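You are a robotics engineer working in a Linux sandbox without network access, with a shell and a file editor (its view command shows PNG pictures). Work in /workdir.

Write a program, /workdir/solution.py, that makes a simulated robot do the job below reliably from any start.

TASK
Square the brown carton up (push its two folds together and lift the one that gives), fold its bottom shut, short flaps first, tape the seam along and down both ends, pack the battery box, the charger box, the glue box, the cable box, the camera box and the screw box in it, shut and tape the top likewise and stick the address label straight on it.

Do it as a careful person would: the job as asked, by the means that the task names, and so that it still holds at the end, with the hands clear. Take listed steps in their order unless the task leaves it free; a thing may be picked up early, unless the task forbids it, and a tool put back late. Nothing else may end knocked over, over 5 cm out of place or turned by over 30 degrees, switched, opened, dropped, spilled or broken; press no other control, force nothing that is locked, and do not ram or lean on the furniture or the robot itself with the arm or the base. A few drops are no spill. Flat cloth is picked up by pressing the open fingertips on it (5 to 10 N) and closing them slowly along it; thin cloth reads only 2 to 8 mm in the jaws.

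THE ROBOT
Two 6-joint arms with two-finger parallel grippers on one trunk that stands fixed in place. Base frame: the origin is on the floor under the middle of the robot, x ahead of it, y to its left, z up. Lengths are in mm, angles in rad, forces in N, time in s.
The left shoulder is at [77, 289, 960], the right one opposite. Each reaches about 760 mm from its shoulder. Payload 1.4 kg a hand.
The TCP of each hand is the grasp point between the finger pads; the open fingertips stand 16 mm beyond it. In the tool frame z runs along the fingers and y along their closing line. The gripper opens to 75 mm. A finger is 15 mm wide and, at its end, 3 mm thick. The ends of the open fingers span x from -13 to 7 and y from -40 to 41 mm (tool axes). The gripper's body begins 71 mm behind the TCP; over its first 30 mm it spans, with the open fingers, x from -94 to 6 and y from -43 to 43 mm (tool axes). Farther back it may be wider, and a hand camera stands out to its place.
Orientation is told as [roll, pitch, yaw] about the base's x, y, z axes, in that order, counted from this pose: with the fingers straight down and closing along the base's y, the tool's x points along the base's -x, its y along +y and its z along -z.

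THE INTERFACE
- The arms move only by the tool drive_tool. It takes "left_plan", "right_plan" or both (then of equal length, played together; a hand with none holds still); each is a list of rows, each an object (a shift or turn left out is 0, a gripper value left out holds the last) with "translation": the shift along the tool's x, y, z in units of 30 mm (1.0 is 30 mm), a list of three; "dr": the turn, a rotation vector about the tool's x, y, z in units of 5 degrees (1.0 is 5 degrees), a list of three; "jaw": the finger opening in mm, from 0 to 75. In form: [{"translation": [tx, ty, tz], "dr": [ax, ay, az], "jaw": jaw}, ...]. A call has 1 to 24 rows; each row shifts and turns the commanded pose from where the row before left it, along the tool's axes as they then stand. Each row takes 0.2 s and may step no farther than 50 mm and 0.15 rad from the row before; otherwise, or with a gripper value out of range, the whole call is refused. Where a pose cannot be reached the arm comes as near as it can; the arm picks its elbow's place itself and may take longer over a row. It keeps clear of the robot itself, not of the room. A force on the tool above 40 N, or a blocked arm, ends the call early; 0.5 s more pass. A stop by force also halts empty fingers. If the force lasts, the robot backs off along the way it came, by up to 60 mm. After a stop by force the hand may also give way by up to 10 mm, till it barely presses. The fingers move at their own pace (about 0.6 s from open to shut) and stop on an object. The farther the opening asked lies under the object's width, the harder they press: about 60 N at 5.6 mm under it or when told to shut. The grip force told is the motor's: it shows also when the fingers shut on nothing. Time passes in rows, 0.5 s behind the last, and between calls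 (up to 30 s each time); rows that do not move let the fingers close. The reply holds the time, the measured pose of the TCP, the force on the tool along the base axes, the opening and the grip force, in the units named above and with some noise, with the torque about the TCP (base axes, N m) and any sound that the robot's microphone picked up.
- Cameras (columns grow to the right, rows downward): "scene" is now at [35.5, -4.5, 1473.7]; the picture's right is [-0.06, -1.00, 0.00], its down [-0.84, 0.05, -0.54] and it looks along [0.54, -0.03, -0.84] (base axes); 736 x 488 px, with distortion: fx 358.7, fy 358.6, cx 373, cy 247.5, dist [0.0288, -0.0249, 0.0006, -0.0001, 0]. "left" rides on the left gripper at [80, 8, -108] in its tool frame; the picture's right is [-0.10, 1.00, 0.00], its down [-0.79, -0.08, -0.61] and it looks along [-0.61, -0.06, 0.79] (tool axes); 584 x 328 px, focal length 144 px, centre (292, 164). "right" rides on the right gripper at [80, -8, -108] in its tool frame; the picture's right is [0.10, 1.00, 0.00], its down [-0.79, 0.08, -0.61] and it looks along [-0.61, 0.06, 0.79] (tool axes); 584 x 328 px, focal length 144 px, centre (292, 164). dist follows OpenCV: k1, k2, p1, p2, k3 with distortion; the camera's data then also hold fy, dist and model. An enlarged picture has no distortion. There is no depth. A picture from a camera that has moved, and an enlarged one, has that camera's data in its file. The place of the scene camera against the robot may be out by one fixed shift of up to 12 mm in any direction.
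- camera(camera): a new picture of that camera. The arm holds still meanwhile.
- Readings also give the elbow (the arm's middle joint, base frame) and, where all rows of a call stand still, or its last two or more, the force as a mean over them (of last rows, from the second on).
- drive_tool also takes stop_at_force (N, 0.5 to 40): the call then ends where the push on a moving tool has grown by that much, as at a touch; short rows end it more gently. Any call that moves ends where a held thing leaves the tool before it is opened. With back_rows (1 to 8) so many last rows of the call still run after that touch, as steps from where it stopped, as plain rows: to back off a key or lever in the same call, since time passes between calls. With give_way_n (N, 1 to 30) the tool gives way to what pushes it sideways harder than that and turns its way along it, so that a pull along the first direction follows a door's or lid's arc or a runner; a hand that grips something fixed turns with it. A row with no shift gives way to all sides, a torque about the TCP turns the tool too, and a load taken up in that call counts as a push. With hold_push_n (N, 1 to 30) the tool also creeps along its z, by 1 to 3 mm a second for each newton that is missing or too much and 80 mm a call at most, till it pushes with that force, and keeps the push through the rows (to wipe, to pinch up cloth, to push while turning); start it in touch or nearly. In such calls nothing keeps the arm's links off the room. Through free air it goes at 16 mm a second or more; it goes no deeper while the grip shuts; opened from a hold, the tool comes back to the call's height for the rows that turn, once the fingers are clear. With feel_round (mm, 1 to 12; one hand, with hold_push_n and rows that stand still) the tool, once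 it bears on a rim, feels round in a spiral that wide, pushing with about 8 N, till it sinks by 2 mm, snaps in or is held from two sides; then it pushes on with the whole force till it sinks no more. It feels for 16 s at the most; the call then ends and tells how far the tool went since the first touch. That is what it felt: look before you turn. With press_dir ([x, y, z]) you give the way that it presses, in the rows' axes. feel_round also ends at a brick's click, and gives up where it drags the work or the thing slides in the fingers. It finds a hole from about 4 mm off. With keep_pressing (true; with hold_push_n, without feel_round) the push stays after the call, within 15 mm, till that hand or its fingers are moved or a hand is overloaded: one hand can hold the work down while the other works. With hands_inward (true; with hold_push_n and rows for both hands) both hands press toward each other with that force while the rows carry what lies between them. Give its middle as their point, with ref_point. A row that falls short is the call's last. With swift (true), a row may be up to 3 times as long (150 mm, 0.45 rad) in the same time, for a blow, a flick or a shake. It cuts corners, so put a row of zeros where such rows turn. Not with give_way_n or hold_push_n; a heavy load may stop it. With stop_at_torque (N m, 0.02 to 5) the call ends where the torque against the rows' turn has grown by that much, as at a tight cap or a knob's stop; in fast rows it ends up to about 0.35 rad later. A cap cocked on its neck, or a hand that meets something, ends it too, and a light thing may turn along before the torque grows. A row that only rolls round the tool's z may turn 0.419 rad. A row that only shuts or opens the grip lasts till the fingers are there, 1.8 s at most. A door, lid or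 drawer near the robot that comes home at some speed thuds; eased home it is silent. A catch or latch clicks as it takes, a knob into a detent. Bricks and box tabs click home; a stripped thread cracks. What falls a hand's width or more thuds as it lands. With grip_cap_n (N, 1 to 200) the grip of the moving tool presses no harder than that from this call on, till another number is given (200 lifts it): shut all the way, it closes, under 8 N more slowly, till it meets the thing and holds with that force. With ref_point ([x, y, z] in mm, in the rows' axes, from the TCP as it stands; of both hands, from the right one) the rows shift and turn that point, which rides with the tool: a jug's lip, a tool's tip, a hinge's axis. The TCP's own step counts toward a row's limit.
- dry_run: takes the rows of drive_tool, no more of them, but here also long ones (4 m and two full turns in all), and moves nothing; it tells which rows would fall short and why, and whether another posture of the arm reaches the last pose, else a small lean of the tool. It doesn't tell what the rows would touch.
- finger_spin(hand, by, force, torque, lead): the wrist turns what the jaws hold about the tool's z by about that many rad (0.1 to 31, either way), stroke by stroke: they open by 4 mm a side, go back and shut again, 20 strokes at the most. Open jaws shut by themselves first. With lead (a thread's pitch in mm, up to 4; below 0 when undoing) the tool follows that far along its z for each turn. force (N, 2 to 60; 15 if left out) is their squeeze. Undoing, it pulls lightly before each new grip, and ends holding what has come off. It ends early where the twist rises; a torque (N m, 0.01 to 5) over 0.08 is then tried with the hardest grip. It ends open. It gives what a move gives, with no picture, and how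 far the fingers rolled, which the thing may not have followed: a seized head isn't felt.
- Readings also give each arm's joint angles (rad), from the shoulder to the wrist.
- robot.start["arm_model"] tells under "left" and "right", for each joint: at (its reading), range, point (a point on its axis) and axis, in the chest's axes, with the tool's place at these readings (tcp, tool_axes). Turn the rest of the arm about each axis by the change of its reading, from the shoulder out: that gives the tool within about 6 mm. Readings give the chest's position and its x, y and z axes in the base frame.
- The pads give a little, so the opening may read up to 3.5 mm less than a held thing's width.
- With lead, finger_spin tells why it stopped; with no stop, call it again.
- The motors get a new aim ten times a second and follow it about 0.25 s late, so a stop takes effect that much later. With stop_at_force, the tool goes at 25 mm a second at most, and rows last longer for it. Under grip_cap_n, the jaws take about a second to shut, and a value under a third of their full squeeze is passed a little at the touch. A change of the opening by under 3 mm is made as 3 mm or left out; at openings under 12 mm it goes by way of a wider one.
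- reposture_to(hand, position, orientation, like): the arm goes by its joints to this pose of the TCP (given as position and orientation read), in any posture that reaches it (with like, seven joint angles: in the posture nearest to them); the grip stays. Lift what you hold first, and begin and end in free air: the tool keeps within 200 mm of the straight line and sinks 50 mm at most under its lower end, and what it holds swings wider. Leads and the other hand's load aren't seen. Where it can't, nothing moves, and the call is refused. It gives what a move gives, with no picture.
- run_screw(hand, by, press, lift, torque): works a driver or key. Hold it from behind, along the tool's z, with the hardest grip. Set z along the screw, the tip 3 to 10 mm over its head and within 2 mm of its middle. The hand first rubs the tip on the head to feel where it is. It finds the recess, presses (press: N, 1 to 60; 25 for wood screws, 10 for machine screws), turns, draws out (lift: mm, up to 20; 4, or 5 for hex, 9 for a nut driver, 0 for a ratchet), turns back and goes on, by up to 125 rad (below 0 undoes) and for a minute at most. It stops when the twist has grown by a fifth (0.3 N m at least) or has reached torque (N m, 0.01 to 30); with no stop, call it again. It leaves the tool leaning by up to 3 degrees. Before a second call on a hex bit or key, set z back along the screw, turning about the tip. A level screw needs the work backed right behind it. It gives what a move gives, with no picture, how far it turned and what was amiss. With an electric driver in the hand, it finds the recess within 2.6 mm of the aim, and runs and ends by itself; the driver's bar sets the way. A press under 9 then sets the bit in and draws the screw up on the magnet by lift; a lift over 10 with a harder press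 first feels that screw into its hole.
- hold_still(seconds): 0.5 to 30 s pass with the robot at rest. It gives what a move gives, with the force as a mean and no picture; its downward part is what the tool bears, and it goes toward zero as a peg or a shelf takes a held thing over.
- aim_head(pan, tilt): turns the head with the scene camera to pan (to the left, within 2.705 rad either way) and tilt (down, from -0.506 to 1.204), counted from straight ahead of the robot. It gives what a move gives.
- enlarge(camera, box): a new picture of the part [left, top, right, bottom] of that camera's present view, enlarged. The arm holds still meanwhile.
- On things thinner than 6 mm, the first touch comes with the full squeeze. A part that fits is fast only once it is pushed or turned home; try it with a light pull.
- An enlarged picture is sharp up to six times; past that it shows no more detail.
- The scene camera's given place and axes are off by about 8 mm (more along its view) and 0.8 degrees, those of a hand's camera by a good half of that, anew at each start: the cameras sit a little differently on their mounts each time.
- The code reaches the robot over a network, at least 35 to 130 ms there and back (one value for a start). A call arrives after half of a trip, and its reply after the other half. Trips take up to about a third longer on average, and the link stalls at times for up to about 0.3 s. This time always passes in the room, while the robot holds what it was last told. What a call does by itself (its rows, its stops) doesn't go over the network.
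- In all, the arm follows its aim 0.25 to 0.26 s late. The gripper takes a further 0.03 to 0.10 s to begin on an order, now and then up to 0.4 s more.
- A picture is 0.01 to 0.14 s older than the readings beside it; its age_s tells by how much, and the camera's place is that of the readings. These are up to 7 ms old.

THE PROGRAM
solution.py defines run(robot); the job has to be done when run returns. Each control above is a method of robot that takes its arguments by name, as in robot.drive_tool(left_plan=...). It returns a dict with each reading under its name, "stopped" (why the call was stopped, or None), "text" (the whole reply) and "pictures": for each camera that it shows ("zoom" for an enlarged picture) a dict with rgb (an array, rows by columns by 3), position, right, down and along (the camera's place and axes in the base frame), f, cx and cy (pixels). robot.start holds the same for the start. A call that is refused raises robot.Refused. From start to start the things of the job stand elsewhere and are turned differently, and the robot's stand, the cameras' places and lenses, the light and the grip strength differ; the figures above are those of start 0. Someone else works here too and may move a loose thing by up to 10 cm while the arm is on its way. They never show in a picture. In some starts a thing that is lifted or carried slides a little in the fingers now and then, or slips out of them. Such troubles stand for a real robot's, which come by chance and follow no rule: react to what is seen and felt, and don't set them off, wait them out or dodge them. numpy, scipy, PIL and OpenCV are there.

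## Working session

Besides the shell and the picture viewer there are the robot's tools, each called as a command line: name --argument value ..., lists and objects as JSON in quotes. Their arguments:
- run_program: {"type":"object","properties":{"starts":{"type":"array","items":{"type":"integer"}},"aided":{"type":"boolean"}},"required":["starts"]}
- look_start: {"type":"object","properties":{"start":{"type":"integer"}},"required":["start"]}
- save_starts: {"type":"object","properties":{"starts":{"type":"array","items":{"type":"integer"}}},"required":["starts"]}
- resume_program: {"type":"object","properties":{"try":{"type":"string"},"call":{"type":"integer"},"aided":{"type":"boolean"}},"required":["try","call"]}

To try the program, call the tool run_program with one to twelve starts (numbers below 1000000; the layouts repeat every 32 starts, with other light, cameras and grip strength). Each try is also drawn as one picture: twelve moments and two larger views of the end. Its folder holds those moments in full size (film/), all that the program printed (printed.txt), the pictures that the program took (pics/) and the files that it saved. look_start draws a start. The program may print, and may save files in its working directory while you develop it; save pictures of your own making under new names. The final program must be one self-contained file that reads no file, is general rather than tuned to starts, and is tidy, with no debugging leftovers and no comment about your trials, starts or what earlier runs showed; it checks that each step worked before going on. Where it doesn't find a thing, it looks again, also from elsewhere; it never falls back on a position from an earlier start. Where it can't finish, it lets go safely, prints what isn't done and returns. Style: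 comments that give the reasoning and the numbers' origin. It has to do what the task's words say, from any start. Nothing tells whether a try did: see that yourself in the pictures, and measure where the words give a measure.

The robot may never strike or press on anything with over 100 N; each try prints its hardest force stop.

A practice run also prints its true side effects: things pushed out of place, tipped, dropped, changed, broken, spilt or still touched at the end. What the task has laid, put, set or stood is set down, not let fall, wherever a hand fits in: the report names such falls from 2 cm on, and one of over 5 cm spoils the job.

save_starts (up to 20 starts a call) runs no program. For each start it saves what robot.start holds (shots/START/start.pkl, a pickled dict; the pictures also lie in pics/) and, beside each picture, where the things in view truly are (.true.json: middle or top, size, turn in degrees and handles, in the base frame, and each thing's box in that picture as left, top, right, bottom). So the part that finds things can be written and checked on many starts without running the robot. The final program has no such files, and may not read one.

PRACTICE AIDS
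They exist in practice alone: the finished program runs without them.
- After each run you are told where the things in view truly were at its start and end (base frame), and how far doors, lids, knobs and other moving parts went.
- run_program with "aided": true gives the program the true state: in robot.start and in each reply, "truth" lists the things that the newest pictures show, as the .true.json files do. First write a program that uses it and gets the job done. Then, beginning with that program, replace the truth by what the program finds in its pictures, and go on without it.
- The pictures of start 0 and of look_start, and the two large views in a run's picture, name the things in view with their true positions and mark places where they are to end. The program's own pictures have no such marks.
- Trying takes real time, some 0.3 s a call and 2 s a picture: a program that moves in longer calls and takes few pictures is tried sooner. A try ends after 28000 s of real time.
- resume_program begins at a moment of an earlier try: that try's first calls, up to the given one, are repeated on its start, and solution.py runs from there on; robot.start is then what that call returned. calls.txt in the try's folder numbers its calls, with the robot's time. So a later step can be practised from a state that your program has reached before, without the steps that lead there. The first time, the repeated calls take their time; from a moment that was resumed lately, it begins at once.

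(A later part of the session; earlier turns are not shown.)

```bash
cd /workdir && cat src/scene.py src/room.py src/find.py
```

```text
# ---------------------------------------------------------------- what is where

# Here the arms are out of the scene camera's way.
REST = both(lambda hand: (vec(150, 540 * SIDE[hand], 1000), leaning(60 * SIDE[hand], 0, 0)))
# Pan and tilt of the head: the first shows the whole table, the others are for a second look.
HEAD = ((-0.15, 1.0), (0.2, 1.0), (-0.5, 0.95))
# Fingertip places and leanings from which the left hand looks at the table (mirrored for the right one).
# They turn every joint far enough to tell its zero from the others'.
SURVEY = (((330, 260, 900), (-20, 0, 0, 0)), ((400, 130, 880), (-30, 5, 0, -70)), ((400, 60, 900), (-35, 10, 0, 70)),
          ((430, -20, 900), (-45, 25, 25, 0)), ((350, 120, 900), (-30, 10, -35, 20)), ((450, 60, 930), (-40, 65, 0, 90)),
          ((280, 120, 900), (-45, -12, 0, -30)), ((400, 80, 900), (0, 20, -42, 0)))
# A thing counts as seen when this share of its outline lies on edges of the right colour.
SEEN = 0.5


class Scene:
    """What is known about the things on the table, and moves that keep clear of them."""

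    def __init__(self, robot, arms):
        self.robot, self.arms, self.grey = robot, arms, {}
        self.world = {key: np.zeros(len(spread)) for key, spread in ERRORS.items()}
        self.world.update({name: np.zeros(3) for name in ("gun", *BOXES)}, slip=np.zeros(6),
                          label=vec(0, 0, 0, LABEL_HEIGHT), carton=vec(0, 0, 0, 2, *[0] * 9))
        self.on_table, self.feeder, self.overview = set(), None, None

    def look(self, camera, box=None):
        if box is None:
            picture = self.robot.camera(camera=camera)["pictures"][camera]
        else:
            picture = self.robot.enlarge(camera=camera, box=box)["pictures"]["zoom"]
        view = View(picture, camera, self.arms.reply)
        # The cameras keep their exposure, so the table's grey is measured once.
        if camera not in self.grey:
            self.grey[camera] = view.table_grey(self.world)
        view.balance(self.grey[camera])
        if camera == "scene":
            view.hide(np.vstack([arm_balls(hand, self.arms.pose(hand), self.arms.width(hand)) for hand in HANDS]), self.world)
        return view

    def look_closer(self, *names):
        """An enlarged scene picture of these things, with 20 px to spare around them."""
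        self.overview.q = both(lambda hand: read_joints(self.arms.reply, hand))
        corners = np.vstack([points for name in names for _, points in self.overview.shape(name, self.world)])
        pixels, size = self.overview.pixels(corners, self.world), vec(*self.overview.light.shape[::-1])
        half = size / 2 * np.clip(((np.ptp(pixels, axis=0) + 40) / size).max(), 0.2, 1)
        middle = np.clip((pixels.min(0) + pixels.max(0)) / 2, half, size - half)
        return self.look("scene", [int(edge) for edge in (*(middle - half), *(middle + half))])

    def aim(self, pan, tilt):
        self.robot.aim_head(pan=pan, tilt=tilt)
        self.overview = self.look("scene")

    def locate(self, name, views, spread=(15, 15, 8), play=25):
        """Correct a thing's state from these views. False, with the state as it was, if it is not there."""
        before = self.world[name]
        if fit(self.world, views, [name], {name: spread}, (play, 10, 4)) > SEEN:
            return True
        self.world[name] = before
        return False

    def locate_under(self, hand, name):
        """The same with the camera of the hand above it. Seen from afar and partly hidden, its turn may be well off."""
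        view, before = self.look(hand), self.world[name]
        for turned in (0, 10, -10, 20, -20):
            self.world[name] = before + (0, 0, turned)
            if self.locate(name, [view], play=15):
                return True
        self.world[name] = before
        return False

    def seek(self, name, fresh=True):
        """Seek a flat thing on the whole table, if need be with the head turned elsewhere."""
        for aim in HEAD:
            fresh = fresh or aim != HEAD[0]
            if fresh:
                self.aim(*aim)
            place, score = search(self.overview, self.world, name, (self.on_table | {"board"}) - {name})
            self.world[name] = np.r_[place, self.world[name][3:]]
            found = score > 0.3 and self.locate(name, [self.look_closer(name) if fresh else self.overview], (25, 25, 12), 40)
            if found:
                break
        if aim != HEAD[0]:
            self.aim(*HEAD[0])
        self.on_table = self.on_table | {name} if found else self.on_table - {name}
        return found

    def find(self, name, fresh=True):
        if not self.seek(name, fresh):
            raise Failed(f"the {name} is not in sight")

    def turn_right_way_round(self, view):
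        """The flat carton's upper layer has a dark slot 170 mm from its left fold and 240 from its right one."""
        state = self.world["carton"]

        def darkness(y):
            line = [[local(state, x, y + across, TABLE + 13) for across in range(-9, 10)] for x in (-120, -100, -80, 80, 100, 120)]
            return -np.nanmean(np.min(lookup(view.light, view.pixels(np.array(line), self.world)), axis=1))

        if darkness(-HALF_LONG) > darkness(HALF_LONG - 2 * HALF_WIDE):
            self.world["carton"] = np.r_[local(state, 0, -2 * HALF_WIDE, 0)[:2], wrap(state[2] + 180), state[3:]]

    def survey(self):
        """Find everything, then let both hands look at it: one fit of all the pictures gives the things' places
        together with the errors of the cameras and the arms."""
        world, marks = self.world, ["carton", *BOXES]
        self.rest()
        self.aim(*HEAD[0])
        world["table"] = find_table(self.overview, world)
        world["board"] = find_board(self.overview, world)
        for name in ("gun", "carton", "label", *BOXES):
            self.find(name, fresh=False)
        self.feeder = world["label"][:3]
        views = [self.look_closer("carton", "gun"), self.look_closer("label", *BOXES)]
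        self.turn_right_way_round(views[0])
        for hand in HANDS:
            own, mirror = [], vec(SIDE[hand], 1, SIDE[hand], SIDE[hand])
            for (x, y, z), lean in SURVEY:
                self.go(hand, tip_at(vec(x, y if hand == "left" else -y - 80, z), leaning(*mirror * lean)))
                own.append(self.look(hand))
            self.rest(hand)
            fit(world, own, marks + ["fingers"], {key: ERRORS[key] for key in (hand, hand + " camera")}, (40, 20, 10))
            views += own
        if fit(world, views, marks + ["fingers"], {**ERRORS, **dict.fromkeys(marks, (30, 30, 10))}, (8, 5, 3)) < 0.6:
            raise Failed("the cameras do not agree on where the things are")
        for hand in HANDS:
            self.arms.arm[hand].calibrate(world[hand])
        world["table"], world["board"] = find_table(self.overview, world), find_board(self.overview, world)
        if not (self.locate("gun", views[:1]) and self.locate("label", views[1:2])):
            raise Failed("the tape gun or the label is not where it was first seen")
        self.feeder = world["label"][:3]

    def fixtures(self):
        """The blocks that stay: the board, made thick, and the feeder with the label that juts from it."""
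        if self.feeder is None:
            return []
        middle, K, half = cuboid(shape_of("board", *self.world["board"]), turn(Z, self.world["board"][2]) @ turn(Y, BOARD_LEAN))
        return [(middle + 40 * K[:, 0], K, half + 40 * X), (local(self.feeder, 14, 0, TABLE + 38), turn(Z, self.feeder[2]), vec(72, 60, 38))]

    def block_of(self, name, state=None):
        state = self.world[name] if state is None else state
        if name in BOXES:
            return (*on_table(state, TABLE + BOXES[name][2] / 2), vec(*BOXES[name]) / 2)
        if name == "gun":
            return (*on_table(state, GUN_HEIGHT), vec(155, 64, 29))
        return cuboid(shape_of(name, *state), turn(Z, state[2]))

    def blocks(self, *but):
        return self.fixtures() + [self.block_of(name) for name in self.on_table - {"label", *but}]

    def room(self, hand, pose, blocks, push=(0, 0, 0), jaw=0.0, carried=None):
        """1 or more where a pose is well within reach and clear of the blocks, below 0 where it cannot be taken.
        The robot tests its stand against the command, which lies beyond the pose by the bend of the joints."""
        arm = self.arms.arm[hand]
        q = arm.joints(*pose)
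        if slack(q) < 0:
            return slack(q) / 0.1
        q = q + arm.bend(q, vec(*push))
        return min(slack(q) / 0.1, gap(arm_balls(hand, pose_for(hand, q), jaw), STAND) / 12,
                   gap(arm_balls(hand, pose, jaw, arm.carried if carried is None else carried), blocks) / 12)

    def go(self, hand, pose, jaw=None, but=()):
        """A free move: straight in the joints if that is clear, else raised, else drawn in toward the shoulder."""
        arms, arm = self.arms, self.arms.arm[hand]
        start, end, drawn_in = arm.q, arm.joints(*pose), arm.joints(*REST[hand])
        if slack(end) < 0:
            raise Failed(f"the {hand} hand cannot reach {np.round(pose[0])}")
        other = HANDS[hand == "left"]
        other_arm = arm_balls(other, arms.goal(other), arms.width(other), arms.arm[other].carried)
        blocks, width = self.blocks(*but) + STAND + [TABLE_TOP], max(arms.width(hand), jaw or 0)
        pace = 0.6 if len(arm.carried) else 1.0

        def raised(q, by):
            return np.clip(q + vec(0, -by, 0, by, 0, 0), np.minimum(q, LOW + 0.05), np.maximum(q, HIGH - 0.05))

        def rating(route):
            path = [arm.goal] + arms.arc(hand, route, 0.6)
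            gaps = np.array([min(gap(balls, blocks), gap_between(balls, other_arm) - 20)
                             for balls in (arm_balls(hand, step, width, arm.carried) for step in path)])
            # 20 mm are wanted, except near an end that has less itself.
            steps = np.arange(len(path))
            return 1.2 + (gaps - np.minimum(20, np.minimum(gaps[0] + 4 * steps, gaps[-1] + 4 * steps[::-1]))).min() / 10

        routes = [[start, end]] + [[start, raised(start, a), raised(end, b), end]
                                   for a, b in ((0, 0.15), (0.15, 0), (0.15, 0.15), (0, 0.3), (0.3, 0), (0.3, 0.3), (0.5, 0.5))]
        routes += [[start, raised(start, a), np.r_[start[0], drawn_in[1:]], np.r_[end[0], drawn_in[1:]], raised(end, a), end] for a in (0.2, 0.4)]
        route, mark = best_of(routes, rating)
        if mark < -1.5:
            raise Failed(f"the {hand} hand has no clear way to {np.round(pose[0])}")
        arm.trim[:] = 0
        arms.play({hand: arms.arc(hand, route, pace)}, jaw=None if jaw is None else {hand: jaw}, push={hand: np.zeros(3)})

    def rest(self, *hands):
        for hand in hands or HANDS:
            if apart(self.arms.goal(hand), REST[hand])[0] > 30 or self.arms.width(hand) > 5:
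                self.go(hand, REST[hand], jaw=0)

    def see_carton(self, *others):
        """Look at the standing carton. If it is not as expected, seek it at the middle of the brown patch, turned
        either way, and also in the other given states."""
        state = self.world["carton"]
        # Flaps that are shut for good hardly show in the outline, so their angles are left as they are.
        spread = (15, 15, 8, 6, *np.where(state[4:12] == 90, 0, 12))
        if self.locate("carton", [self.look_closer("carton")], spread):
            return
        self.aim(*HEAD[0])
        brown = patches(from_above(self.overview, self.world, self.overview.likeliest("card"), TABLE + 90) > 0.5, 150 ** 2)
        found = []
        for guess, turned in itertools.product((state, *others) if brown else (), range(-45, 46, 15)):
            trial = {**self.world, "carton": np.r_[brown[0].mean(0), guess[2] + turned, guess[3:]]}
            found.append((fit(trial, [self.overview], ["carton"], {"carton": (50, 50, 12, 25, *spread[4:])}, (60, 25, 10, 4)), trial["carton"]))
        self.world["carton"] = max(found, key=lambda pair: pair[0], default=(0, state))[1]
        if not self.locate("carton", [self.look_closer("carton")], spread):
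            self.world["carton"] = state
            raise Failed("the carton is not in sight as it should be")

    def sees_inside(self, name):
        """Whether the left hand, over the open carton, sees that box's colour on 6 square cm of its inside."""
        view = self.look("left")
        spots = np.array([[local(self.world["carton"], a, b, TABLE + 30) for a in range(-80, 81, 3)] for b in range(-110, 111, 3)])
        like = lookup(view.likeliest(material_of(name)).astype(np.float32), view.pixels(spots, self.world))
        return np.sum(like > 0.4) * 3 ** 2 > 600

    def sees_tape(self, top):
        """Whether the card is redder in the middle than beside it, all along the seam and down both end walls. The
        tape's ratio of red to green is 8 to 23 % above the card's."""
        place, from_head = self.world["carton"], self.look_closer("carton")
        self.go("right", peering_pose(place, top))
        from_hand = self.look("right")
        self.rest("right")

        def redness(view, stations, *asides):
            points = np.array([[local(place, aside, *station) for aside in asides] for station in stations])
            return lookup(np.log((view.rgb[..., 0] + 1) / (view.rgb[..., 1] + 1)), view.pixels(points, self.world)).mean(1)

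        seam = [(along, top) for along in range(-100, 101, 25)]
        near, far = ([(end * (HALF_LONG + CARD), top - down) for down in (18, 32)] for end in (1, -1))
        more = np.concatenate([redness(*seen, -11, -7, 7, 11) - redness(*seen, -60, -45, 45, 60) for seen in ((from_head, seam + near), (from_hand, far))])
        self.dbg = more
        return bool(np.all(more > 0.04))


# ---------------------------------------------------------------- keeping clear

# A finger as balls (x, y from its pad, z, radius), then the gripper's body and the camera on its stalk.
FINGER_BALLS = np.array([(-8, 1, 12, 4), (2, 1, 12, 4), (-20, 3, -15, 6), (0, 3, -15, 6), (-55, 8, -55, 8), (-3, 8, -55, 8), (-35, 25, -55, 8)])
BODY_BALLS = np.array([(-44 + r * cos(a), 0.85 * r * sin(a), z, 12) for z, r in ((-81, 38), (-100, 38), (-135, 28), (-166, 25)) for a in range(0, 360, 45)]
                      + [(30, 0, -112, 10), (55, 0, -112, 10), (83, 0, -112, 22)])
# The robot's own stand and the post of its head, as far as the robot keeps its arms off them.
STAND = [(vec(0, 0, 429), np.eye(3), vec(158, 430, 429)), (vec(-60, 0, 1100), np.eye(3), vec(40, 40, 400))]
TABLE_TOP = vec(600, 0, TABLE - 50), np.eye(3), vec(420, 1100, 50)


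def tip_at(point, R, tip=TIP):
    return point - R @ tip, R


def local(place, *point):
    """A point given ahead of and left of a place (x, y, yaw), and by its height over the floor."""
    return vec(place[0], place[1], 0) + turn(Z, place[2]) @ vec(*point)


def cuboid(shape, K):
    """Middle, axes and half sizes of the block with these axes that holds the shape."""
    corners = np.vstack([points for _, points in shape]) @ K
    return K @ (corners.max(0) + corners.min(0)) / 2, K, np.ptp(corners, axis=0) / 2


def arm_balls(hand, pose, width, carried=EMPTY):
    """Balls (x, y, z, radius) that cover the hand, what it carries, and the arm."""
    finger = FINGER_BALLS + (0, width / 2, 0, 0)
    balls = np.vstack([finger, finger * (1, -1, 1, 1), BODY_BALLS, carried])
    balls[:, :3] = balls[:, :3] @ pose[1].T + pose[0]
    q = joints_for(hand, *pose)
    if q is None:
        return balls
    swung, fore = from_rotvec(-SIDE[hand] * q[0] * Z), q[1] + q[2] - FORE_BEND
    upper, forearm = (length * swung @ vec(math.sin(angle), 0, math.cos(angle)) for length, angle in ((UPPER, q[1]), (FORE, fore)))
    elbow, wrist = vec(60, 300 * SIDE[hand], 960) + 20 * swung @ X + upper, pose[0] - pose[1] @ TCP_FROM_WRIST
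    links = [(*(elbow - upper * t), 50) for t in (0.25, 0.5, 0.75, 1)] + [(*(elbow + forearm * t), 50 - 10 * t) for t in (0, 0.25, 0.5, 0.75, 1)]
    # The wrist's motor juts out square to the last link.
    motor = np.cross(wrist - elbow - forearm, swung @ Y) / WRIST_LINK
    return np.vstack([balls, links, (*wrist, 40), (*(wrist + 36 * motor), 30), (*(wrist + 66 * motor), 32)])


def gap(balls, blocks):
    """The least distance between any ball and any block; negative where they overlap."""
    least = 1000.0
    for middle, K, half in blocks:
        beyond = np.abs((balls[:, :3] - middle) @ K) - half
        least = min(least, (np.linalg.norm(np.maximum(beyond, 0), axis=1) + np.minimum(beyond.max(1), 0) - balls[:, 3]).min())
    return least


def gap_between(balls, others):
    return (np.linalg.norm(balls[:, None, :3] - others[:, :3], axis=2) - balls[:, 3:] - others[:, 3]).min()


def footprint(place, ahead, left):
    """Balls just over the table that fill these two ranges, ahead of and left of a place."""
    spans = [np.linspace(low + 10, high - 10, int((high - low) / 22) + 1) for low, high in (ahead, left)]
    points = np.array([(a, b, TABLE + 12) for a in spans[0] for b in spans[1]])
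    return np.column_stack([points @ turn(Z, place[2]).T + vec(*place[:2], 0), np.full(len(points), 10.0)])


def best_of(options, rating):
    """The first option that is rated 1 or more, else the best one; and its rating."""
    best = (None, -math.inf)
    for option in options:
        mark = rating(option)
        if mark > best[1]:
            best = option, mark
        if mark >= 1:
            break
    return best


def places_near(place, xs, ys, yaws):
    """A grid of places, those nearest to the given one first; a degree counts like 3 mm."""
    return sorted((vec(*option) for option in itertools.product(xs, ys, yaws)), key=lambda option: distance(option, place))


def distance(a, b):
    return math.hypot(a[0] - b[0], a[1] - b[1], 3 * wrap(a[2] - b[2]))


# ---------------------------------------------------------------- finding things that may be anywhere

CELL = 3.0
# The table is 700 deep; its last part lies in the wall's shadow and holds nothing.
TABLE_USED = 620.0
GRID = np.stack(np.meshgrid(np.arange(120, 1100, CELL), np.arange(-1000, 650, CELL), 0.0, indexing="ij"), -1)[:, :, 0]


def from_above(view, world, image, height):
    """The image as it would look from straight above, if all in it lay at this height."""
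    return np.nan_to_num(lookup(image.astype(np.float32), view.pixels(GRID + height * Z, world)))


def paint(canvas, corners, grow=0):
    """Fill the convex hull of corners (column, row), grown by so many cells."""
    hull = cv2.convexHull(np.round(corners).astype(np.int32))
    cv2.fillConvexPoly(canvas, hull, 1)
    if grow:
        cv2.polylines(canvas, [hull], True, 1, 2 * grow)


def patches(mask, least):
    """The cells of each patch of at least so many square mm, the largest first."""
    count, number, stats, _ = cv2.connectedComponentsWithStats(mask.astype(np.uint8))
    areas = stats[:, cv2.CC_STAT_AREA] * CELL ** 2
    return [GRID[number == k][:, :2] for k in sorted(range(1, count), key=lambda k: -areas[k]) if areas[k] > least]


def find_table(view, world):
    """Near right and far left corner. The table stands square to the robot and is bluer than floor and wall."""
    warmth = cv2.GaussianBlur(view.tint[..., 0] - view.tint[..., 1], (0, 0), 1)
    mask = from_above(view, world, (warmth < 0.045) & (view.light > 0.6), TABLE) > 0.5
    found = patches(cv2.morphologyEx(mask.astype(np.uint8), cv2.MORPH_OPEN, np.ones((11, 11))), 250 ** 2)
    if not found:
        raise Failed("the table is not in sight")
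    x, y = np.vstack(found).T
    near = np.percentile([x[y == line].min() for line in np.unique(y)], 30)
    spans = np.array([(y[x == line].min(), y[x == line].max()) for line in np.unique(x)])
    return np.array([(near, np.percentile(spans[:, 0], 30)), (near + TABLE_USED, np.percentile(spans[:, 1], 60))])


def find_board(view, world):
    """Middle (x, y) and yaw of the instruction board's foot: the longest side of the white patch that faces the robot."""
    on_it = np.all((GRID[..., :2] > world["table"][0]) & (GRID[..., :2] < world["table"][1]), axis=2)
    white = on_it & (from_above(view, world, view.likeliest("white"), TABLE) > 0.4)
    found = patches(cv2.morphologyEx(white.astype(np.uint8), cv2.MORPH_CLOSE, np.ones((4, 4))), 130 ** 2)
    if not found:
        raise Failed("the instruction board is not in sight")
    hull = cv2.approxPolyDP(cv2.convexHull(found[0].astype(np.float32)), 8, True)[:, 0].astype(float)
    a, b = max(zip(hull, np.roll(hull, -1, 0)), key=lambda side: side[0][1] - side[1][1])
    return vec(*(a + b) / 2, heading(a - b) - 90)


def search(view, world, name, known):
    """Slide and turn a thing's shape over the table to where its colours fill it and end at its outline; what
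    the known things cover is left out. Gives that place and a score of at most 1."""
    def shape(yaw):
        return shape_of(name, 0, 0, yaw, *world[name][3:])

    covered = np.zeros(view.light.shape, np.uint8)
    for _, points in sum((view.shape(other, world) for other in known), []):
        corners = view.pixels(points, world)
        if np.all(np.abs(corners) < 5000):
            paint(covered, corners, 1)
    parts = shape(0)
    maps = {material: from_above(view, world, view.likeliest(material) * (1 - covered), points[:, 2].mean()) for material, points in parts}
    half = int(max(np.linalg.norm(points[:, :2], axis=1).max() for _, points in parts) / CELL) + 6
    allowed = np.all((GRID[..., :2] > world["table"][0]) & (GRID[..., :2] < world["table"][1]), axis=2)
    best = (None, -1.0)
    for yaw in range(-90, 270 if name == "gun" else 90, 5 if name == "carton" else 10):
        score = 0
        for material, image in maps.items():
            inner, outer = np.zeros((2, 2 * half + 1, 2 * half + 1), np.float32)
            for points in (points for kind, points in shape(yaw) if kind == material):
                paint(inner, points[:, 1::-1] / CELL + half)
                paint(outer, points[:, 1::-1] / CELL + half, 5)
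            rim = outer - inner
            score = score + cv2.filter2D(image, -1, inner / inner.sum() - 0.8 * rim / rim.sum()) * allowed / len(maps)
        if score.max() > best[1]:
            best = vec(*GRID[np.unravel_index(score.argmax(), score.shape)][:2], yaw), float(score.max())
    return best
```

```bash
cd /workdir && cat src/bot.py src/things.py && cat src/dbg.py | head -120
```

```text
class Failed(Exception):
    """A step could not be done; the text says which."""


def blend(a, b, t):
    return a[0] + (b[0] - a[0]) * t, a[1] @ from_rotvec(rotvec(a[1].T @ b[1]) * t)


def apart(a, b):
    """Distance (mm) and angle (degrees) between two poses."""
    return float(np.linalg.norm(a[0] - b[0])), math.degrees(np.linalg.norm(rotvec(a[1].T @ b[1])))


# Each joint is a spring (N m per rad) with dry friction (the lag in rad at which it starts to move).
STIFFNESS = vec(80, 80, 80, 10, 10, 10)
EMPTY = np.zeros((0, 4))
TRIM_LIMIT = vec(20, 30, 30, 60, 60, 60) / 1000


def stiction(q):
    """The shoulder's friction grows with the load, that is with how far out the wrist is."""
    out = UPPER * math.sin(q[1]) + FORE * math.sin(q[1] + q[2] - FORE_BEND)
    return vec(4.5, 3.5 + 0.029 * abs(out), 9, 10, 9, 8) / 1000


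class Arm:
    """One arm's wanted pose, and the command that makes the soft joints arrive there."""

    def __init__(self, hand, reply):
        self.hand = hand
        self.push = np.zeros(3)
        self.load = (0.0, np.zeros(3))
        self.point, self.carried = TIP, EMPTY
        self.zero, self.base = np.zeros(6), np.zeros(3)
        self.longest_lead = 78.0
        self.restart(reply)

    def place(self, q):
        """Where the tool truly is at these joint readings."""
        p, R = pose_for(self.hand, q + self.zero)
        return p + self.base, R

    def joints(self, p, R):
        """The joint readings at which the tool truly has this pose."""
        q = joints_for(self.hand, p - self.base, R)
        return None if q is None else q - self.zero

    def calibrate(self, error):
        self.zero, self.base = np.radians(error[:6]), error[6:].copy()
        self.goal = self.place(self.q)

    def restart(self, reply):
        self.sent = read_pose(reply, self.hand)
        self.q = read_joints(reply, self.hand)
        self.goal = self.place(self.q)
        self.drag, self.trim, self.push = np.zeros(6), np.zeros((2, 6)), np.zeros(3)

    def lever(self, q, point):
        """Joint torques per newton along x, y and z at this point of the tool frame."""
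        J = jacobian(self.hand, q)
        return J[:3].T + np.cross(J[3:].T, pose_for(self.hand, q)[1] @ point / 1000)

    def bend(self, q, push):
        """How far each joint's spring is wound up by the load and by a push at the working point. The robot takes an
        arm for blocked that stays 0.25 rad or 100 mm behind its command, so the push is kept a good way below that."""
        wound = self.lever(q, self.load[1])[:, 2] * self.load[0] / STIFFNESS if self.load[0] else np.zeros(6)
        if np.any(push):
            pushing = self.lever(q, self.point) @ push / STIFFNESS
            wound += pushing / max(1, np.abs(pushing).max() / 0.18, apart(pose_for(self.hand, q), pose_for(self.hand, q + pushing))[0] / self.longest_lead)
        return wound

    def lead(self):
        """How far each joint's command runs ahead for friction; trim corrects it for either way."""
        return self.drag * stiction(self.q) + (self.trim[0] * (1 - self.drag) + self.trim[1] * (1 + self.drag)) / 2

    def command(self, pose, push):
        q = self.joints(*pose)
        if q is None:
            raise Failed(f"the {self.hand} hand cannot reach {np.round(pose[0])}")
        self.drag = np.clip(self.drag + (q - self.q) / 0.003, -1, 1)
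        self.goal, self.q, self.push = pose, q, push
        return pose_for(self.hand, np.clip(q + self.lead() + self.bend(q, push), LOW + 0.004, HIGH - 0.004))


class Arms:
    """Both arms, driven through absolute poses (position, orientation matrix) in the base frame."""

    def __init__(self, robot):
        self.robot = robot
        self.reply = robot.start
        self.arm = {h: Arm(h, robot.start) for h in HANDS}

    def start_afresh(self):
        """The rows count from the commanded pose, which a stop leaves only roughly known. A move by the joints to
        where the hand is (a little off, if that is too near the robot's stand) makes it known again."""
        for hand, arm in self.arm.items():
            p, R = read_pose(self.reply, hand)
            for away in (0, 15, 40):
                with contextlib.suppress(self.robot.Refused):
                    self.reply = self.robot.reposture_to(hand=hand, position=(p + away * unit(X + Z)).tolist(),
                                                         orientation=self.reply[hand + "_orientation"], like=self.reply[hand + "_joint angles"])
                    p = p + away * unit(X + Z)
                    break
            arm.restart(self.reply)
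            arm.sent = p, R

    def pose(self, hand):
        return self.arm[hand].place(read_joints(self.reply, hand))

    def reach(self, hand, pose):
        return slack(self.arm[hand].joints(*pose))

    def goal(self, hand):
        return self.arm[hand].goal

    def width(self, hand):
        return float(self.reply[hand + "_width"])

    def lag(self, hand):
        """How far the working point is short of its goal."""
        return self.spot(hand, self.goal(hand)) - self.spot(hand)

    def play(self, paths, jaw=None, push=None, **options):
        """One pose a row for each hand, while the push (N) ramps to the given one."""
        count = len(next(iter(paths.values())))
        ramps = {h: (self.arm[h].push, np.array((push or {}).get(h, self.arm[h].push), float)) for h in paths}
        commands = [{h: self.arm[h].sent for h in paths}]
        for i in range(count):
            a = commands[-1]
            b = {h: self.arm[h].command(paths[h][i], f0 + (f1 - f0) * (i + 1) / count) for h, (f0, f1) in ramps.items()}
            # A row may be 50 mm and 8.6 degrees at most.
            n = max(1, *(math.ceil(max(d / 48, t / 8.4)) for d, t in (apart(a[h], b[h]) for h in paths)))
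            commands += [{h: blend(a[h], b[h], (k + 1) / n) for h in paths} for k in range(n)]
        for first in range(0, len(commands) - 1, 24):
            self.send(commands[first:first + 25], jaw or {}, options)

    def send(self, commands, jaw, options):
        """One call, from the first of these commands through the others."""
        plans = {}
        for hand in commands[0]:
            steps = [compose(inverse(a[hand]), b[hand]) for a, b in zip(commands, commands[1:])]
            plans[hand + "_plan"] = [{"translation": (p / 30).tolist(), "dr": (np.degrees(rotvec(R)) / 5).tolist()} for p, R in steps]
            if hand in jaw:
                plans[hand + "_plan"][0]["jaw"] = float(jaw[hand])
            self.arm[hand].sent = commands[-1][hand]
        self.reply = self.robot.drive_tool(**plans, **options)
        trouble = self.reply["stopped"] or " ".join(str(value) for key, value in self.reply.items() if "out of reach" in key)
        if trouble:
            for hand in commands[0]:
                if "blocked" in trouble and hand in trouble:
                    self.arm[hand].longest_lead -= 5
            self.start_afresh()
            raise Failed(f"a move was cut short ({trouble})")

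    def follow(self, ways, step=30.0, swing=7.0, rows=1, **options):
        """Go straight from pose to pose, at most step mm and swing degrees a row; hands keep in step."""
        paths = {h: [] for h in ways}
        last = {h: self.goal(h) for h in ways}
        for i in range(len(next(iter(ways.values())))):
            n = max(rows, *(math.ceil(max(d / step, t / swing) - 1e-6) for d, t in (apart(last[h], w[i]) for h, w in ways.items())))
            for h, w in ways.items():
                paths[h] += [blend(last[h], w[i], (k + 1) / n) for k in range(n)]
                last[h] = w[i]
        self.play(paths, **options)

    def line(self, hand, pose, jaw=None, push=None, **options):
        self.follow({hand: [pose]}, jaw=None if jaw is None else {hand: jaw},
                    push=None if push is None else {hand: push}, **options)

    def together(self, pose_of, push_of=None, **options):
        """Both hands go straight to their poses; pose and push are functions of the hand."""
        self.follow(both(lambda hand: [pose_of(hand)]), push=push_of and both(push_of), **options)

    def shift(self, hand, by, **options):
        self.line(hand, shifted(self.goal(hand), by), **options)

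    def arc(self, hand, stops, pace=1.0):
        """The poses, a row apart, as the joints turn evenly from one of these joint readings to the next."""
        path = []
        for a, b in zip(stops, stops[1:]):
            for n in itertools.count(max(1, int(np.abs(b - a).max() / 0.15))):
                leg = [self.arm[hand].place(a + (b - a) * k / n) for k in range(n + 1)]
                if all(d < 38 * pace and t < 7.2 * pace for d, t in map(apart, leg, leg[1:])):
                    break
            path += leg[1:]
        return path

    def settle(self, *hands, within=1.5, tries=4):
        """In free air: lead each joint on by what it still lacks."""
        for _ in range(tries):
            off = [h for h in hands if np.any(np.array(apart(self.pose(h), self.goal(h))) > (within, max(0.6, within / 2)))]
            if not off:
                return
            for hand in off:
                arm = self.arm[hand]
                lack = arm.q - read_joints(self.reply, hand)
                lack[np.abs(lack) < (0.0015, 0.0015, 0.0015, 0.003, 0.003, 0.005)] = 0
                arm.trim = np.clip(arm.trim + lack * np.array([arm.drag < -0.9, arm.drag > 0.9]), -TRIM_LIMIT, TRIM_LIMIT)
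                arm.drag = np.where(lack != 0, np.sign(lack), arm.drag)
            self.play({h: [self.goal(h)] for h in off})

    def spot(self, hand, pose=None):
        """Where the working point (fingertip, roller) is, now or at the given pose."""
        p, R = pose or self.pose(hand)
        return p + R @ self.arm[hand].point

    def bear(self, hand, pose, push, **options):
        """Press down on something. The goal then goes to the height at which the hand has come to rest, so that it
        presses with just that push."""
        self.line(hand, pose, push=push, **options)
        for _ in range(2):
            self.shift(hand, -np.clip(self.lag(hand)[2], -8, 8) * Z, rows=2)

    def hold(self, seconds):
        self.reply = self.robot.hold_still(seconds=seconds)

    def grip(self, hand, jaw, **options):
        self.play({hand: [self.goal(hand)]}, jaw={hand: jaw}, **options)
        return self.width(hand)


# ---------------------------------------------------------------- the things' shapes

CORNERS = np.array(list(itertools.product((0, 1), repeat=3)), float)
# Length, width and height, in the order of packing.
BOXES = {"battery": (88, 52, 18), "charger": (72, 46, 34), "glue": (104, 30, 26),
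         "cable": (84, 44, 24), "camera": (56, 42, 22), "screw": (58, 38, 20)}
# The carton: half its inner length and width, half a wall's height, flap length and card thickness.
HALF_LONG, HALF_WIDE, HALF_HIGH, FLAP, CARD = 120.0, 85.0, 51.0, 86.0, 3.6
# Height of the walls' middle when it rests on a long wall, the open top flaps, the other wall, the bottom.
MIDDLE = TABLE + vec(HALF_WIDE + CARD, HALF_HIGH + FLAP - 1, HALF_WIDE + CARD, HALF_HIGH + 1.5)
# Height of the shut flaps when the carton is upside down, and when it is upright.
TOP = {tipped: MIDDLE[tipped] + HALF_HIGH + 3 for tipped in (1, 3)}
WALLS, TIPPED = 3, 12
CARTON_WEIGHT, BOX_WEIGHT = 1.5, 0.8
BOARD, BOARD_LEAN = (420.0, 297.0), 25.0
# The label juts 24 mm from its feeder; the fingertips take the first 12.
LABEL, LABEL_HEIGHT, LABEL_GRIP = (114.0, 76.0), 815.0, -45.0
# The tape gun, seen from above with the handle toward -x, from the middle of its bounding box.
ROLL, ROLL_RADIUS, HUB_RADIUS, ROLLER, HANDLE_Y = vec(36.5, 10, 0), 53.5, 37.0, vec(142.5, -49, 0), -17.0
GUN_HEIGHT, GUN_WEIGHT, GUN_BALANCE = TABLE + 29, 4.4, vec(20, 0, 0)
# Where the fingers hold it, in its own frame. Only with the camera toward the gun's head does the arm reach the whole seam.
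CARRY_POINT = vec(-70, HANDLE_Y, 0)
TAPE_GRIP = vec(-55, HANDLE_Y, 0), leaning(0, 0, 0, 180)


def block(low, high):
    return np.asarray(low, float) + CORNERS * np.subtract(high, low)


def on_table(state, height):
    """The pose of a thing whose state begins with x, y and yaw."""
    return vec(state[0], state[1], height), turn(Z, state[2])


def placed(parts, pose):
    return [part @ pose[1].T + pose[0] for part in parts]


def material_of(box):
    return "white" if box == "charger" else box


def box_shape(name, state):
    """The white box shows against the table by its bright top alone, the others by their colour."""
    (length, width, height), material = BOXES[name], material_of(name)
    foot = height if material == "white" else 0
    part = block((-length / 2, -width / 2, foot), (length / 2, width / 2, height))
    return [(material, p) for p in placed([part], on_table(state, TABLE))]


def label_shape(state):
    """The state is x, y, yaw and height."""
    half = vec(*LABEL, 0) / 2
    return [("white", p) for p in placed([block(-half, half)], on_table(state, state[3]))]


def board_shape(state):
    half = BOARD[0] / 2
    foot, K = on_table(state, TABLE)
    return [("white", p) for p in placed([block((0, -half, 0), (3, half, BOARD[1]))], (foot, K @ turn(Y, BOARD_LEAN)))]


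def gun_shape(pose):
    ring = np.array([(cos(a), sin(a), 0) for a in range(0, 360, 12)])
    roll, hub = np.vstack([ROLL + ROLL_RADIUS * ring + z * Z for z in (-24.5, 24.5)]), ROLL + HUB_RADIUS * ring + 24.5 * Z
    handle = block((-150, HANDLE_Y - 9.6, -16), (-22, HANDLE_Y + 9.6, 13.5))
    return list(zip(("tape", "red", "red"), placed([roll, hub, handle], pose)))


def finger_shape(pose):
    """The shut fingers as their own camera sees them: half widths along the tool's z, on the side toward it."""
    rungs = np.array([[(7, y, z), (7, -y, z)] for y, z in ((1.2, 10.1), (6.2, -16.5), (22.9, -56.7))])
    return [("black", p) for p in placed([np.vstack(rungs[:2]), np.vstack(rungs[1:])], pose)]


def carton_shape(state):
    """The state is x, y, yaw, the angle of the walls (0 flat, 90 square) and the flaps' angles (0 open,
    90 shut): left, back, right and front at the bottom, then at the top. The carton begins lying on its
    front wall, bottom toward -x; the last entry tells how often it has been tipped away from the robot."""
    tipped = round(state[TIPPED])
    lean = 2 * HALF_WIDE * vec(0, -cos(state[3]), sin(state[3]))
    hinges = [vec(0, HALF_LONG, -HALF_WIDE), vec(0, HALF_LONG, -HALF_WIDE) + lean,
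              vec(0, -HALF_LONG, -HALF_WIDE) + lean, vec(0, -HALF_LONG, -HALF_WIDE)]
    parts = []
    for side in range(4):
        start, run = hinges[side], hinges[(side + 1) % 4] - hinges[side]
        along = unit(run)
        out, high = np.cross(along, X), HALF_HIGH - (4 if side % 2 == 0 else 0)
        parts.append(start - high * X + CORNERS @ [2 * high * X, run, CARD * out])
        for end, angle in ((-1, state[4 + side]), (1, state[8 + side])):
            edge, face = end * cos(angle) * X - sin(angle) * out, end * sin(angle) * X + cos(angle) * out
            root = start + 3 * along + end * high * X + CARD / 2 * (out - face)
            parts.append(root + CORNERS @ [FLAP * edge, run - 6 * along, CARD * face])
    middle, K = on_table(state, MIDDLE[tipped])
    return [("card", p) for p in placed(parts, (middle, K @ turn(Y, 90 * tipped)))]


@functools.lru_cache(64)
def shape_of(name, *state):
    if name in BOXES:
        return box_shape(name, state)
    if name == "gun":
        return gun_shape(on_table(state, GUN_HEIGHT))
    return {"carton": carton_shape, "label": label_shape, "board": board_shape}[name](state)


# ======== development logging (never part of the final file)
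import copy, pickle, time, traceback
np.set_printoptions(precision=1, suppress=True, linewidth=250)
LOGF = open('log.txt', 'w'); REC = {'views': {}, 'fits': [], 'states': []}; TRUTH = {}; NOW = {'n': 0, 't': 0, 'depth': 0}
def log(*a):
    print(f"[{NOW['n']:3d} {NOW['t']:4.0f}]" + ' ' * NOW['depth'], *a, file=LOGF, flush=True)
class Spy:
    def __init__(s, robot): s._r = robot; s.start = robot.start; s.Refused = robot.Refused
    def __getattr__(s, name):
        f = getattr(s._r, name)
        def g(**k):
            r = f(**k); NOW['n'] += 1; NOW['t'] = r.get('t', NOW['t'])
            for t in r.get('truth', []): TRUTH[t['name'].replace('brown carton ', '')] = dict(t, n=NOW['n'])
            return r
        return g
def true_of(name):
    if name == 'carton':
        s = ''
        if 'inside' in TRUTH: s += f"inside {TRUTH['inside'].get('top')} {TRUTH['inside'].get('yaw')} "
        for k, t in TRUTH.items():
            if 'now' in t and t['n'] == NOW['n'] and k != 'back wall': s += ''.join(w[0] for w in k.replace(' flap', '').split()) + f"={t['now']:.0f} "
        return s
    t = TRUTH.get({'gun': 'red tape gun', 'slip': 'red tape gun', 'label': 'address label'}.get(name, name + ' box'))
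    return t and f"{t.get('centre')} {t.get('yaw')} tilt {t.get('tilt')} @{t['n']}"
_look = Scene.look
def look(self, camera, box=None):
    v = _look(self, camera, box); v.n = NOW['n']
    REC['views'][v.n] = {k: x for k, x in vars(v).items() if k not in ('rgb', 'light', 'tint', 'matches')}; REC['grey'] = self.grey
    return v
Scene.look = look
_fit = fit
def fit(world, views, names, free, plays):
    before = copy.deepcopy(world); t0 = time.process_time(); share = _fit(world, views, names, free, plays)
    REC['fits'].append((NOW['n'], before, [v.n for v in views], names, free, plays, share, copy.deepcopy(world)))
    if len(names) == 1: log(f'FIT {names[0]} {share:.2f}', [v.n for v in views], world[names[0]], '| true', true_of(names[0]))
    else: log(f'FIT {share:.2f} cpu {time.process_time() - t0:.1f}', {k: world[k] for k in free if k in ERRORS})
    return share
WATCH = []
def true_roller(arms):
    g = TRUTH['red tape gun']; p, R = arms.pose('right'); c = np.array(g['centre']); d = unit(c - g['handles'][0]); z = -R[:, 2]; z = unit(z - d * (z @ d))
    gx = from_rotvec(-z * math.atan2(18, 93.5)) @ d
    return c + 141.5 * gx - 50.5 * np.cross(z, gx), gx
def watch_carton(arms): return '| ' + true_of('carton')
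def watch_roller(arms):
    t = TRUTH['inside']; K = turn(Z, wrap(t['yaw'], 180) + 90); p, gx = true_roller(arms); g = K.T @ gx
    return f"| roller {np.round(K.T @ (p - t['top'])).astype(int)} g{math.degrees(math.atan2(g[1], -g[2])):.0f} skew{math.degrees(g[0]):.0f} in {t['top']} {t['yaw']}"
def force_of(arms, h):
    a = arms.arm[h]; q = read_joints(arms.reply, h); c = joints_for(h, *a.sent)
    if c is None: return np.zeros(3)
    w = 1 / (stiction(q) * STIFFNESS); tau = (c - q - a.bend(q, 0 * Z)) * STIFFNESS
    return np.linalg.lstsq(a.lever(q, a.point) * w[:, None], tau * w, rcond=None)[0]
def lead_of(arms, h, sent):
    q = joints_for(h, *sent); d = apart(sent, read_pose(arms.reply, h))[0]
    j = 0 if q is None else np.abs(q - read_joints(arms.reply, h)).max()
    return f' LEAD{d:.0f}/{j:.2f}' if (d > 78 or j > 0.19) and np.any(arms.arm[h].push) else ''
_send = Arms.send
def send(self, commands, jaw, options):
    try: _send(self, commands, jaw, options)
    finally:
        r = self.reply
        log(f'm{len(commands) - 1}', *(f"{h[0]}:{np.round(self.spot(h)).astype(int)} lag{np.round(self.lag(h)).astype(int)} P{np.round(self.arm[h].push).astype(int)} w{self.width(h):.0f}{lead_of(self, h, commands[-1][h])}" for h in commands[0]),
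            r['stopped'] or '', *(v for k, v in r.items() if 'sound' in k or 'heard' in k or 'reach' in k), *(w(self) for w in WATCH))
Arms.send = send
def traced(name, f):
    def g(self, *a, **k):
        log('>', name, *(x for x in a if isinstance(x, (str, int)) or (isinstance(x, np.ndarray) and x.size < 5))); NOW['depth'] += 1
        try: return f(self, *a, **k)
        except Exception as e:
            log('EXC', name, repr(e)); raise
        finally: NOW['depth'] -= 1
    return g
for _n in ('look_round make_room take put park slide_flat hold_ledge square_once carry draw_in fold_short_flaps crease_long_flaps see_gun_in_hand shut_long_flaps lay_tape tape pack '
           'take_label stick_label return_gun back_off').split():
    if hasattr(Job, _n): setattr(Job, _n, traced(_n, getattr(Job, _n)))
STOP_AFTER = None
_attempt = Job.attempt
def attempt(self, name, step):
    log('=====', name)
    REC['states'].append((NOW['n'], name, pickle.dumps((self.world, {h: vars(a) for h, a in self.arms.arm.items()}, self.scene.on_table, self.scene.feeder, self.scene.grey,
                                                        self.held, self.packed, self.gun_home, self.plan and {k: v for k, v in vars(self.plan).items() if k != 'scene'}))))
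    try: ok = _attempt(self, name, step)
    except Exception:
        log(traceback.format_exc()); print(traceback.format_exc()[-700:]); ok = False
    if name == 'look round' and ok:
        REC['world'] = copy.deepcopy(self.world); p = self.plan
        log('PLAN', p.tipping, p.taping, p.packing, p.squaring, 'table', self.world['table'].ravel(), 'board', self.world['board'])
        for k in ('carton', 'gun', 'label', *BOXES): log(k, self.world[k][:3], true_of(k))
    pickle.dump(REC, open('rec.pkl', 'wb'))
    return ok and name != STOP_AFTER
Job.attempt = attempt
OLDS = None
_steps = Job.steps
def steps(self):
    s = _steps(self)
    if not OLDS: return s
    OLD = min(OLDS, key=lambda o: abs(o[0] - self.robot.start['t']))
    import base64
    world, arm, self.scene.on_table, self.scene.feeder, self.scene.grey, self.held, self.packed, self.gun_home, plan = pickle.loads(base64.b64decode(OLD[2]))
    self.world.update(world); self.plan = Plan.__new__(Plan); vars(self.plan).update(plan, scene=self.scene)
    for h in HANDS:
        vars(self.arms.arm[h]).update(arm[h]); log(h, 'off', apart(self.arms.pose(h), self.arms.goal(h)))
    self.scene.aim(*HEAD[0])
    return s[[name for name, _ in s].index(OLD[1]):]
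Job.steps = steps
_run = run
def run(robot):
    _run(Spy(robot))
```

```bash
cd /workdir && cat tmp/st.py tmp/tl.sh tmp/ed.py tmp/x_a.py; grep -n 'EXC\|=====\|> draw_in\|> take\|> put\|> park' runs/085_start15/log.txt | head -40
```

```text
"""exec: load(run, step[, k]) -> job with the recorded state at the start of that step"""
exec(open('/workdir/tmp/v2.py').read())
def load(run, step, k=0):
    rec=pickle.load(open(f'/workdir/runs/{run}/rec.pkl','rb'))
    class R:
        start=pickle.load(open(f'/workdir/shots/0/start.pkl','rb'))
        class Refused(Exception): pass
    job=Job(R); st=[x for x in rec['states'] if x[1]==step][k]
    world, arm, job.scene.on_table, job.scene.feeder, job.scene.grey, job.held, job.packed, job.gun_home, plan = pickle.loads(st[2])
    job.world.update(world); job.plan=Plan.__new__(Plan); vars(job.plan).update(plan or {}, scene=job.scene)
    for h in HANDS: vars(job.arms.arm[h]).update(arm[h])
    job.rec=rec
    return job
def parts(job,hand,pose,blocks,push=(0,0,0),jaw=0):
    arm=job.arms.arm[hand];q=arm.joints(*pose)
    if slack(q)<0: return f'slack {slack(q):.2f} q {None if q is None else np.round(q,2)}'
    q2=q+arm.bend(q,vec(*push))
    return f'slack {slack(q2):.2f} stand {gap(arm_balls(hand,pose_for(hand,q2),jaw),STAND):.0f} blocks {[round(gap(arm_balls(hand,pose,jaw),[b])) for b in blocks if gap(arm_balls(hand,pose,jaw),[b])<15]}'
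#!/bin/bash
# tl.sh RUN from to : compact roller lines
grep 'roller\|TAPE\|EXC' /workdir/runs/$1*/log.txt | sed -E 's/ lag\[[^]]*\]//g; s/ [lr]:\[[^]]*\]//g; s/ w[0-9]+//g; s/ P\[[^]]*\]//g; s/  +/ /g; s/\| roller//' | cut -c1-170 | sed -n "$2"
def sub(f,a,b,n=1):
    s=open(f'/workdir/src/{f}.py').read();assert s.count(a)==n,(f,a,s.count(a));open(f'/workdir/src/{f}.py','w').write(s.replace(a,b))
def between(f,a,b,new):
    s=open(f'/workdir/src/{f}.py').read();i=s.index(a);j=s.index(b,i+1);open(f'/workdir/src/{f}.py','w').write(s[:i]+new+s[j:])
_sg=Job.see_gun_in_hand
def see_gun_in_hand(self):
    r=_sg(self);self.scene.look('scene');WATCH[:]=[watch_roller];return r
Job.see_gun_in_hand=see_gun_in_hand
_put=Job.put
def put(self,*a):
    WATCH[:]=[];_put(self,*a)
Job.put=put
_tp=Scene.sees_tape
def sees_tape(self,top):
    r=_tp(self,top);log('TAPE',r,np.round(self.dbg*100));return r
Scene.sees_tape=sees_tape
_fs=Job.fold
def fold(self,*a):
    _fs(self,*a);log('FOLDED',true_of('carton'))
Job.fold=fold
1:[  0    0] ===== look round
47:[ 42   79] ===== make room
49:[ 42   79]  > park charger
50:[ 42   79]   > take charger
61:[ 52   99]   > put left [377. 431. -90.]
71:[ 61  112]  > park screw
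72:[ 61  112]   > take screw
85:[ 73  129]   > put left [452. 431.  90.]
99:[ 82  144]  > park gun
100:[ 82  144]   > take gun
110:[ 91  156]   > put right [ 402. -686.   20.]
122:[ 98  165]  > park camera
123:[ 98  165]   > take camera
131:[105  174]   > put left [377. 341. -90.]
139:[112  187]  > park battery
140:[112  187]   > take battery
148:[119  198]   > put left [407. 251.   0.]
155:[125  205]  > park cable
156:[125  205]   > draw_in cable
167:[135  220]   > draw_in cable
183:[158  248]   EXC park Failed('the cable is not in sight')
184:[158  248]  EXC make_room Failed('the cable is not in sight')
193:[172  258]  EXC make_room Failed('the cable is not in sight')
202:[186  269]  EXC make_room Failed('the cable is not in sight')
211:[200  279]  EXC make_room Failed('the cable is not in sight')
216:[203  282] ===== put the tape gun back
218:[203  282]  > take gun
230:[214  295]  > put right [ 560.8 -601.6    2.1]
238:[221  305] ===== clear the hands
```

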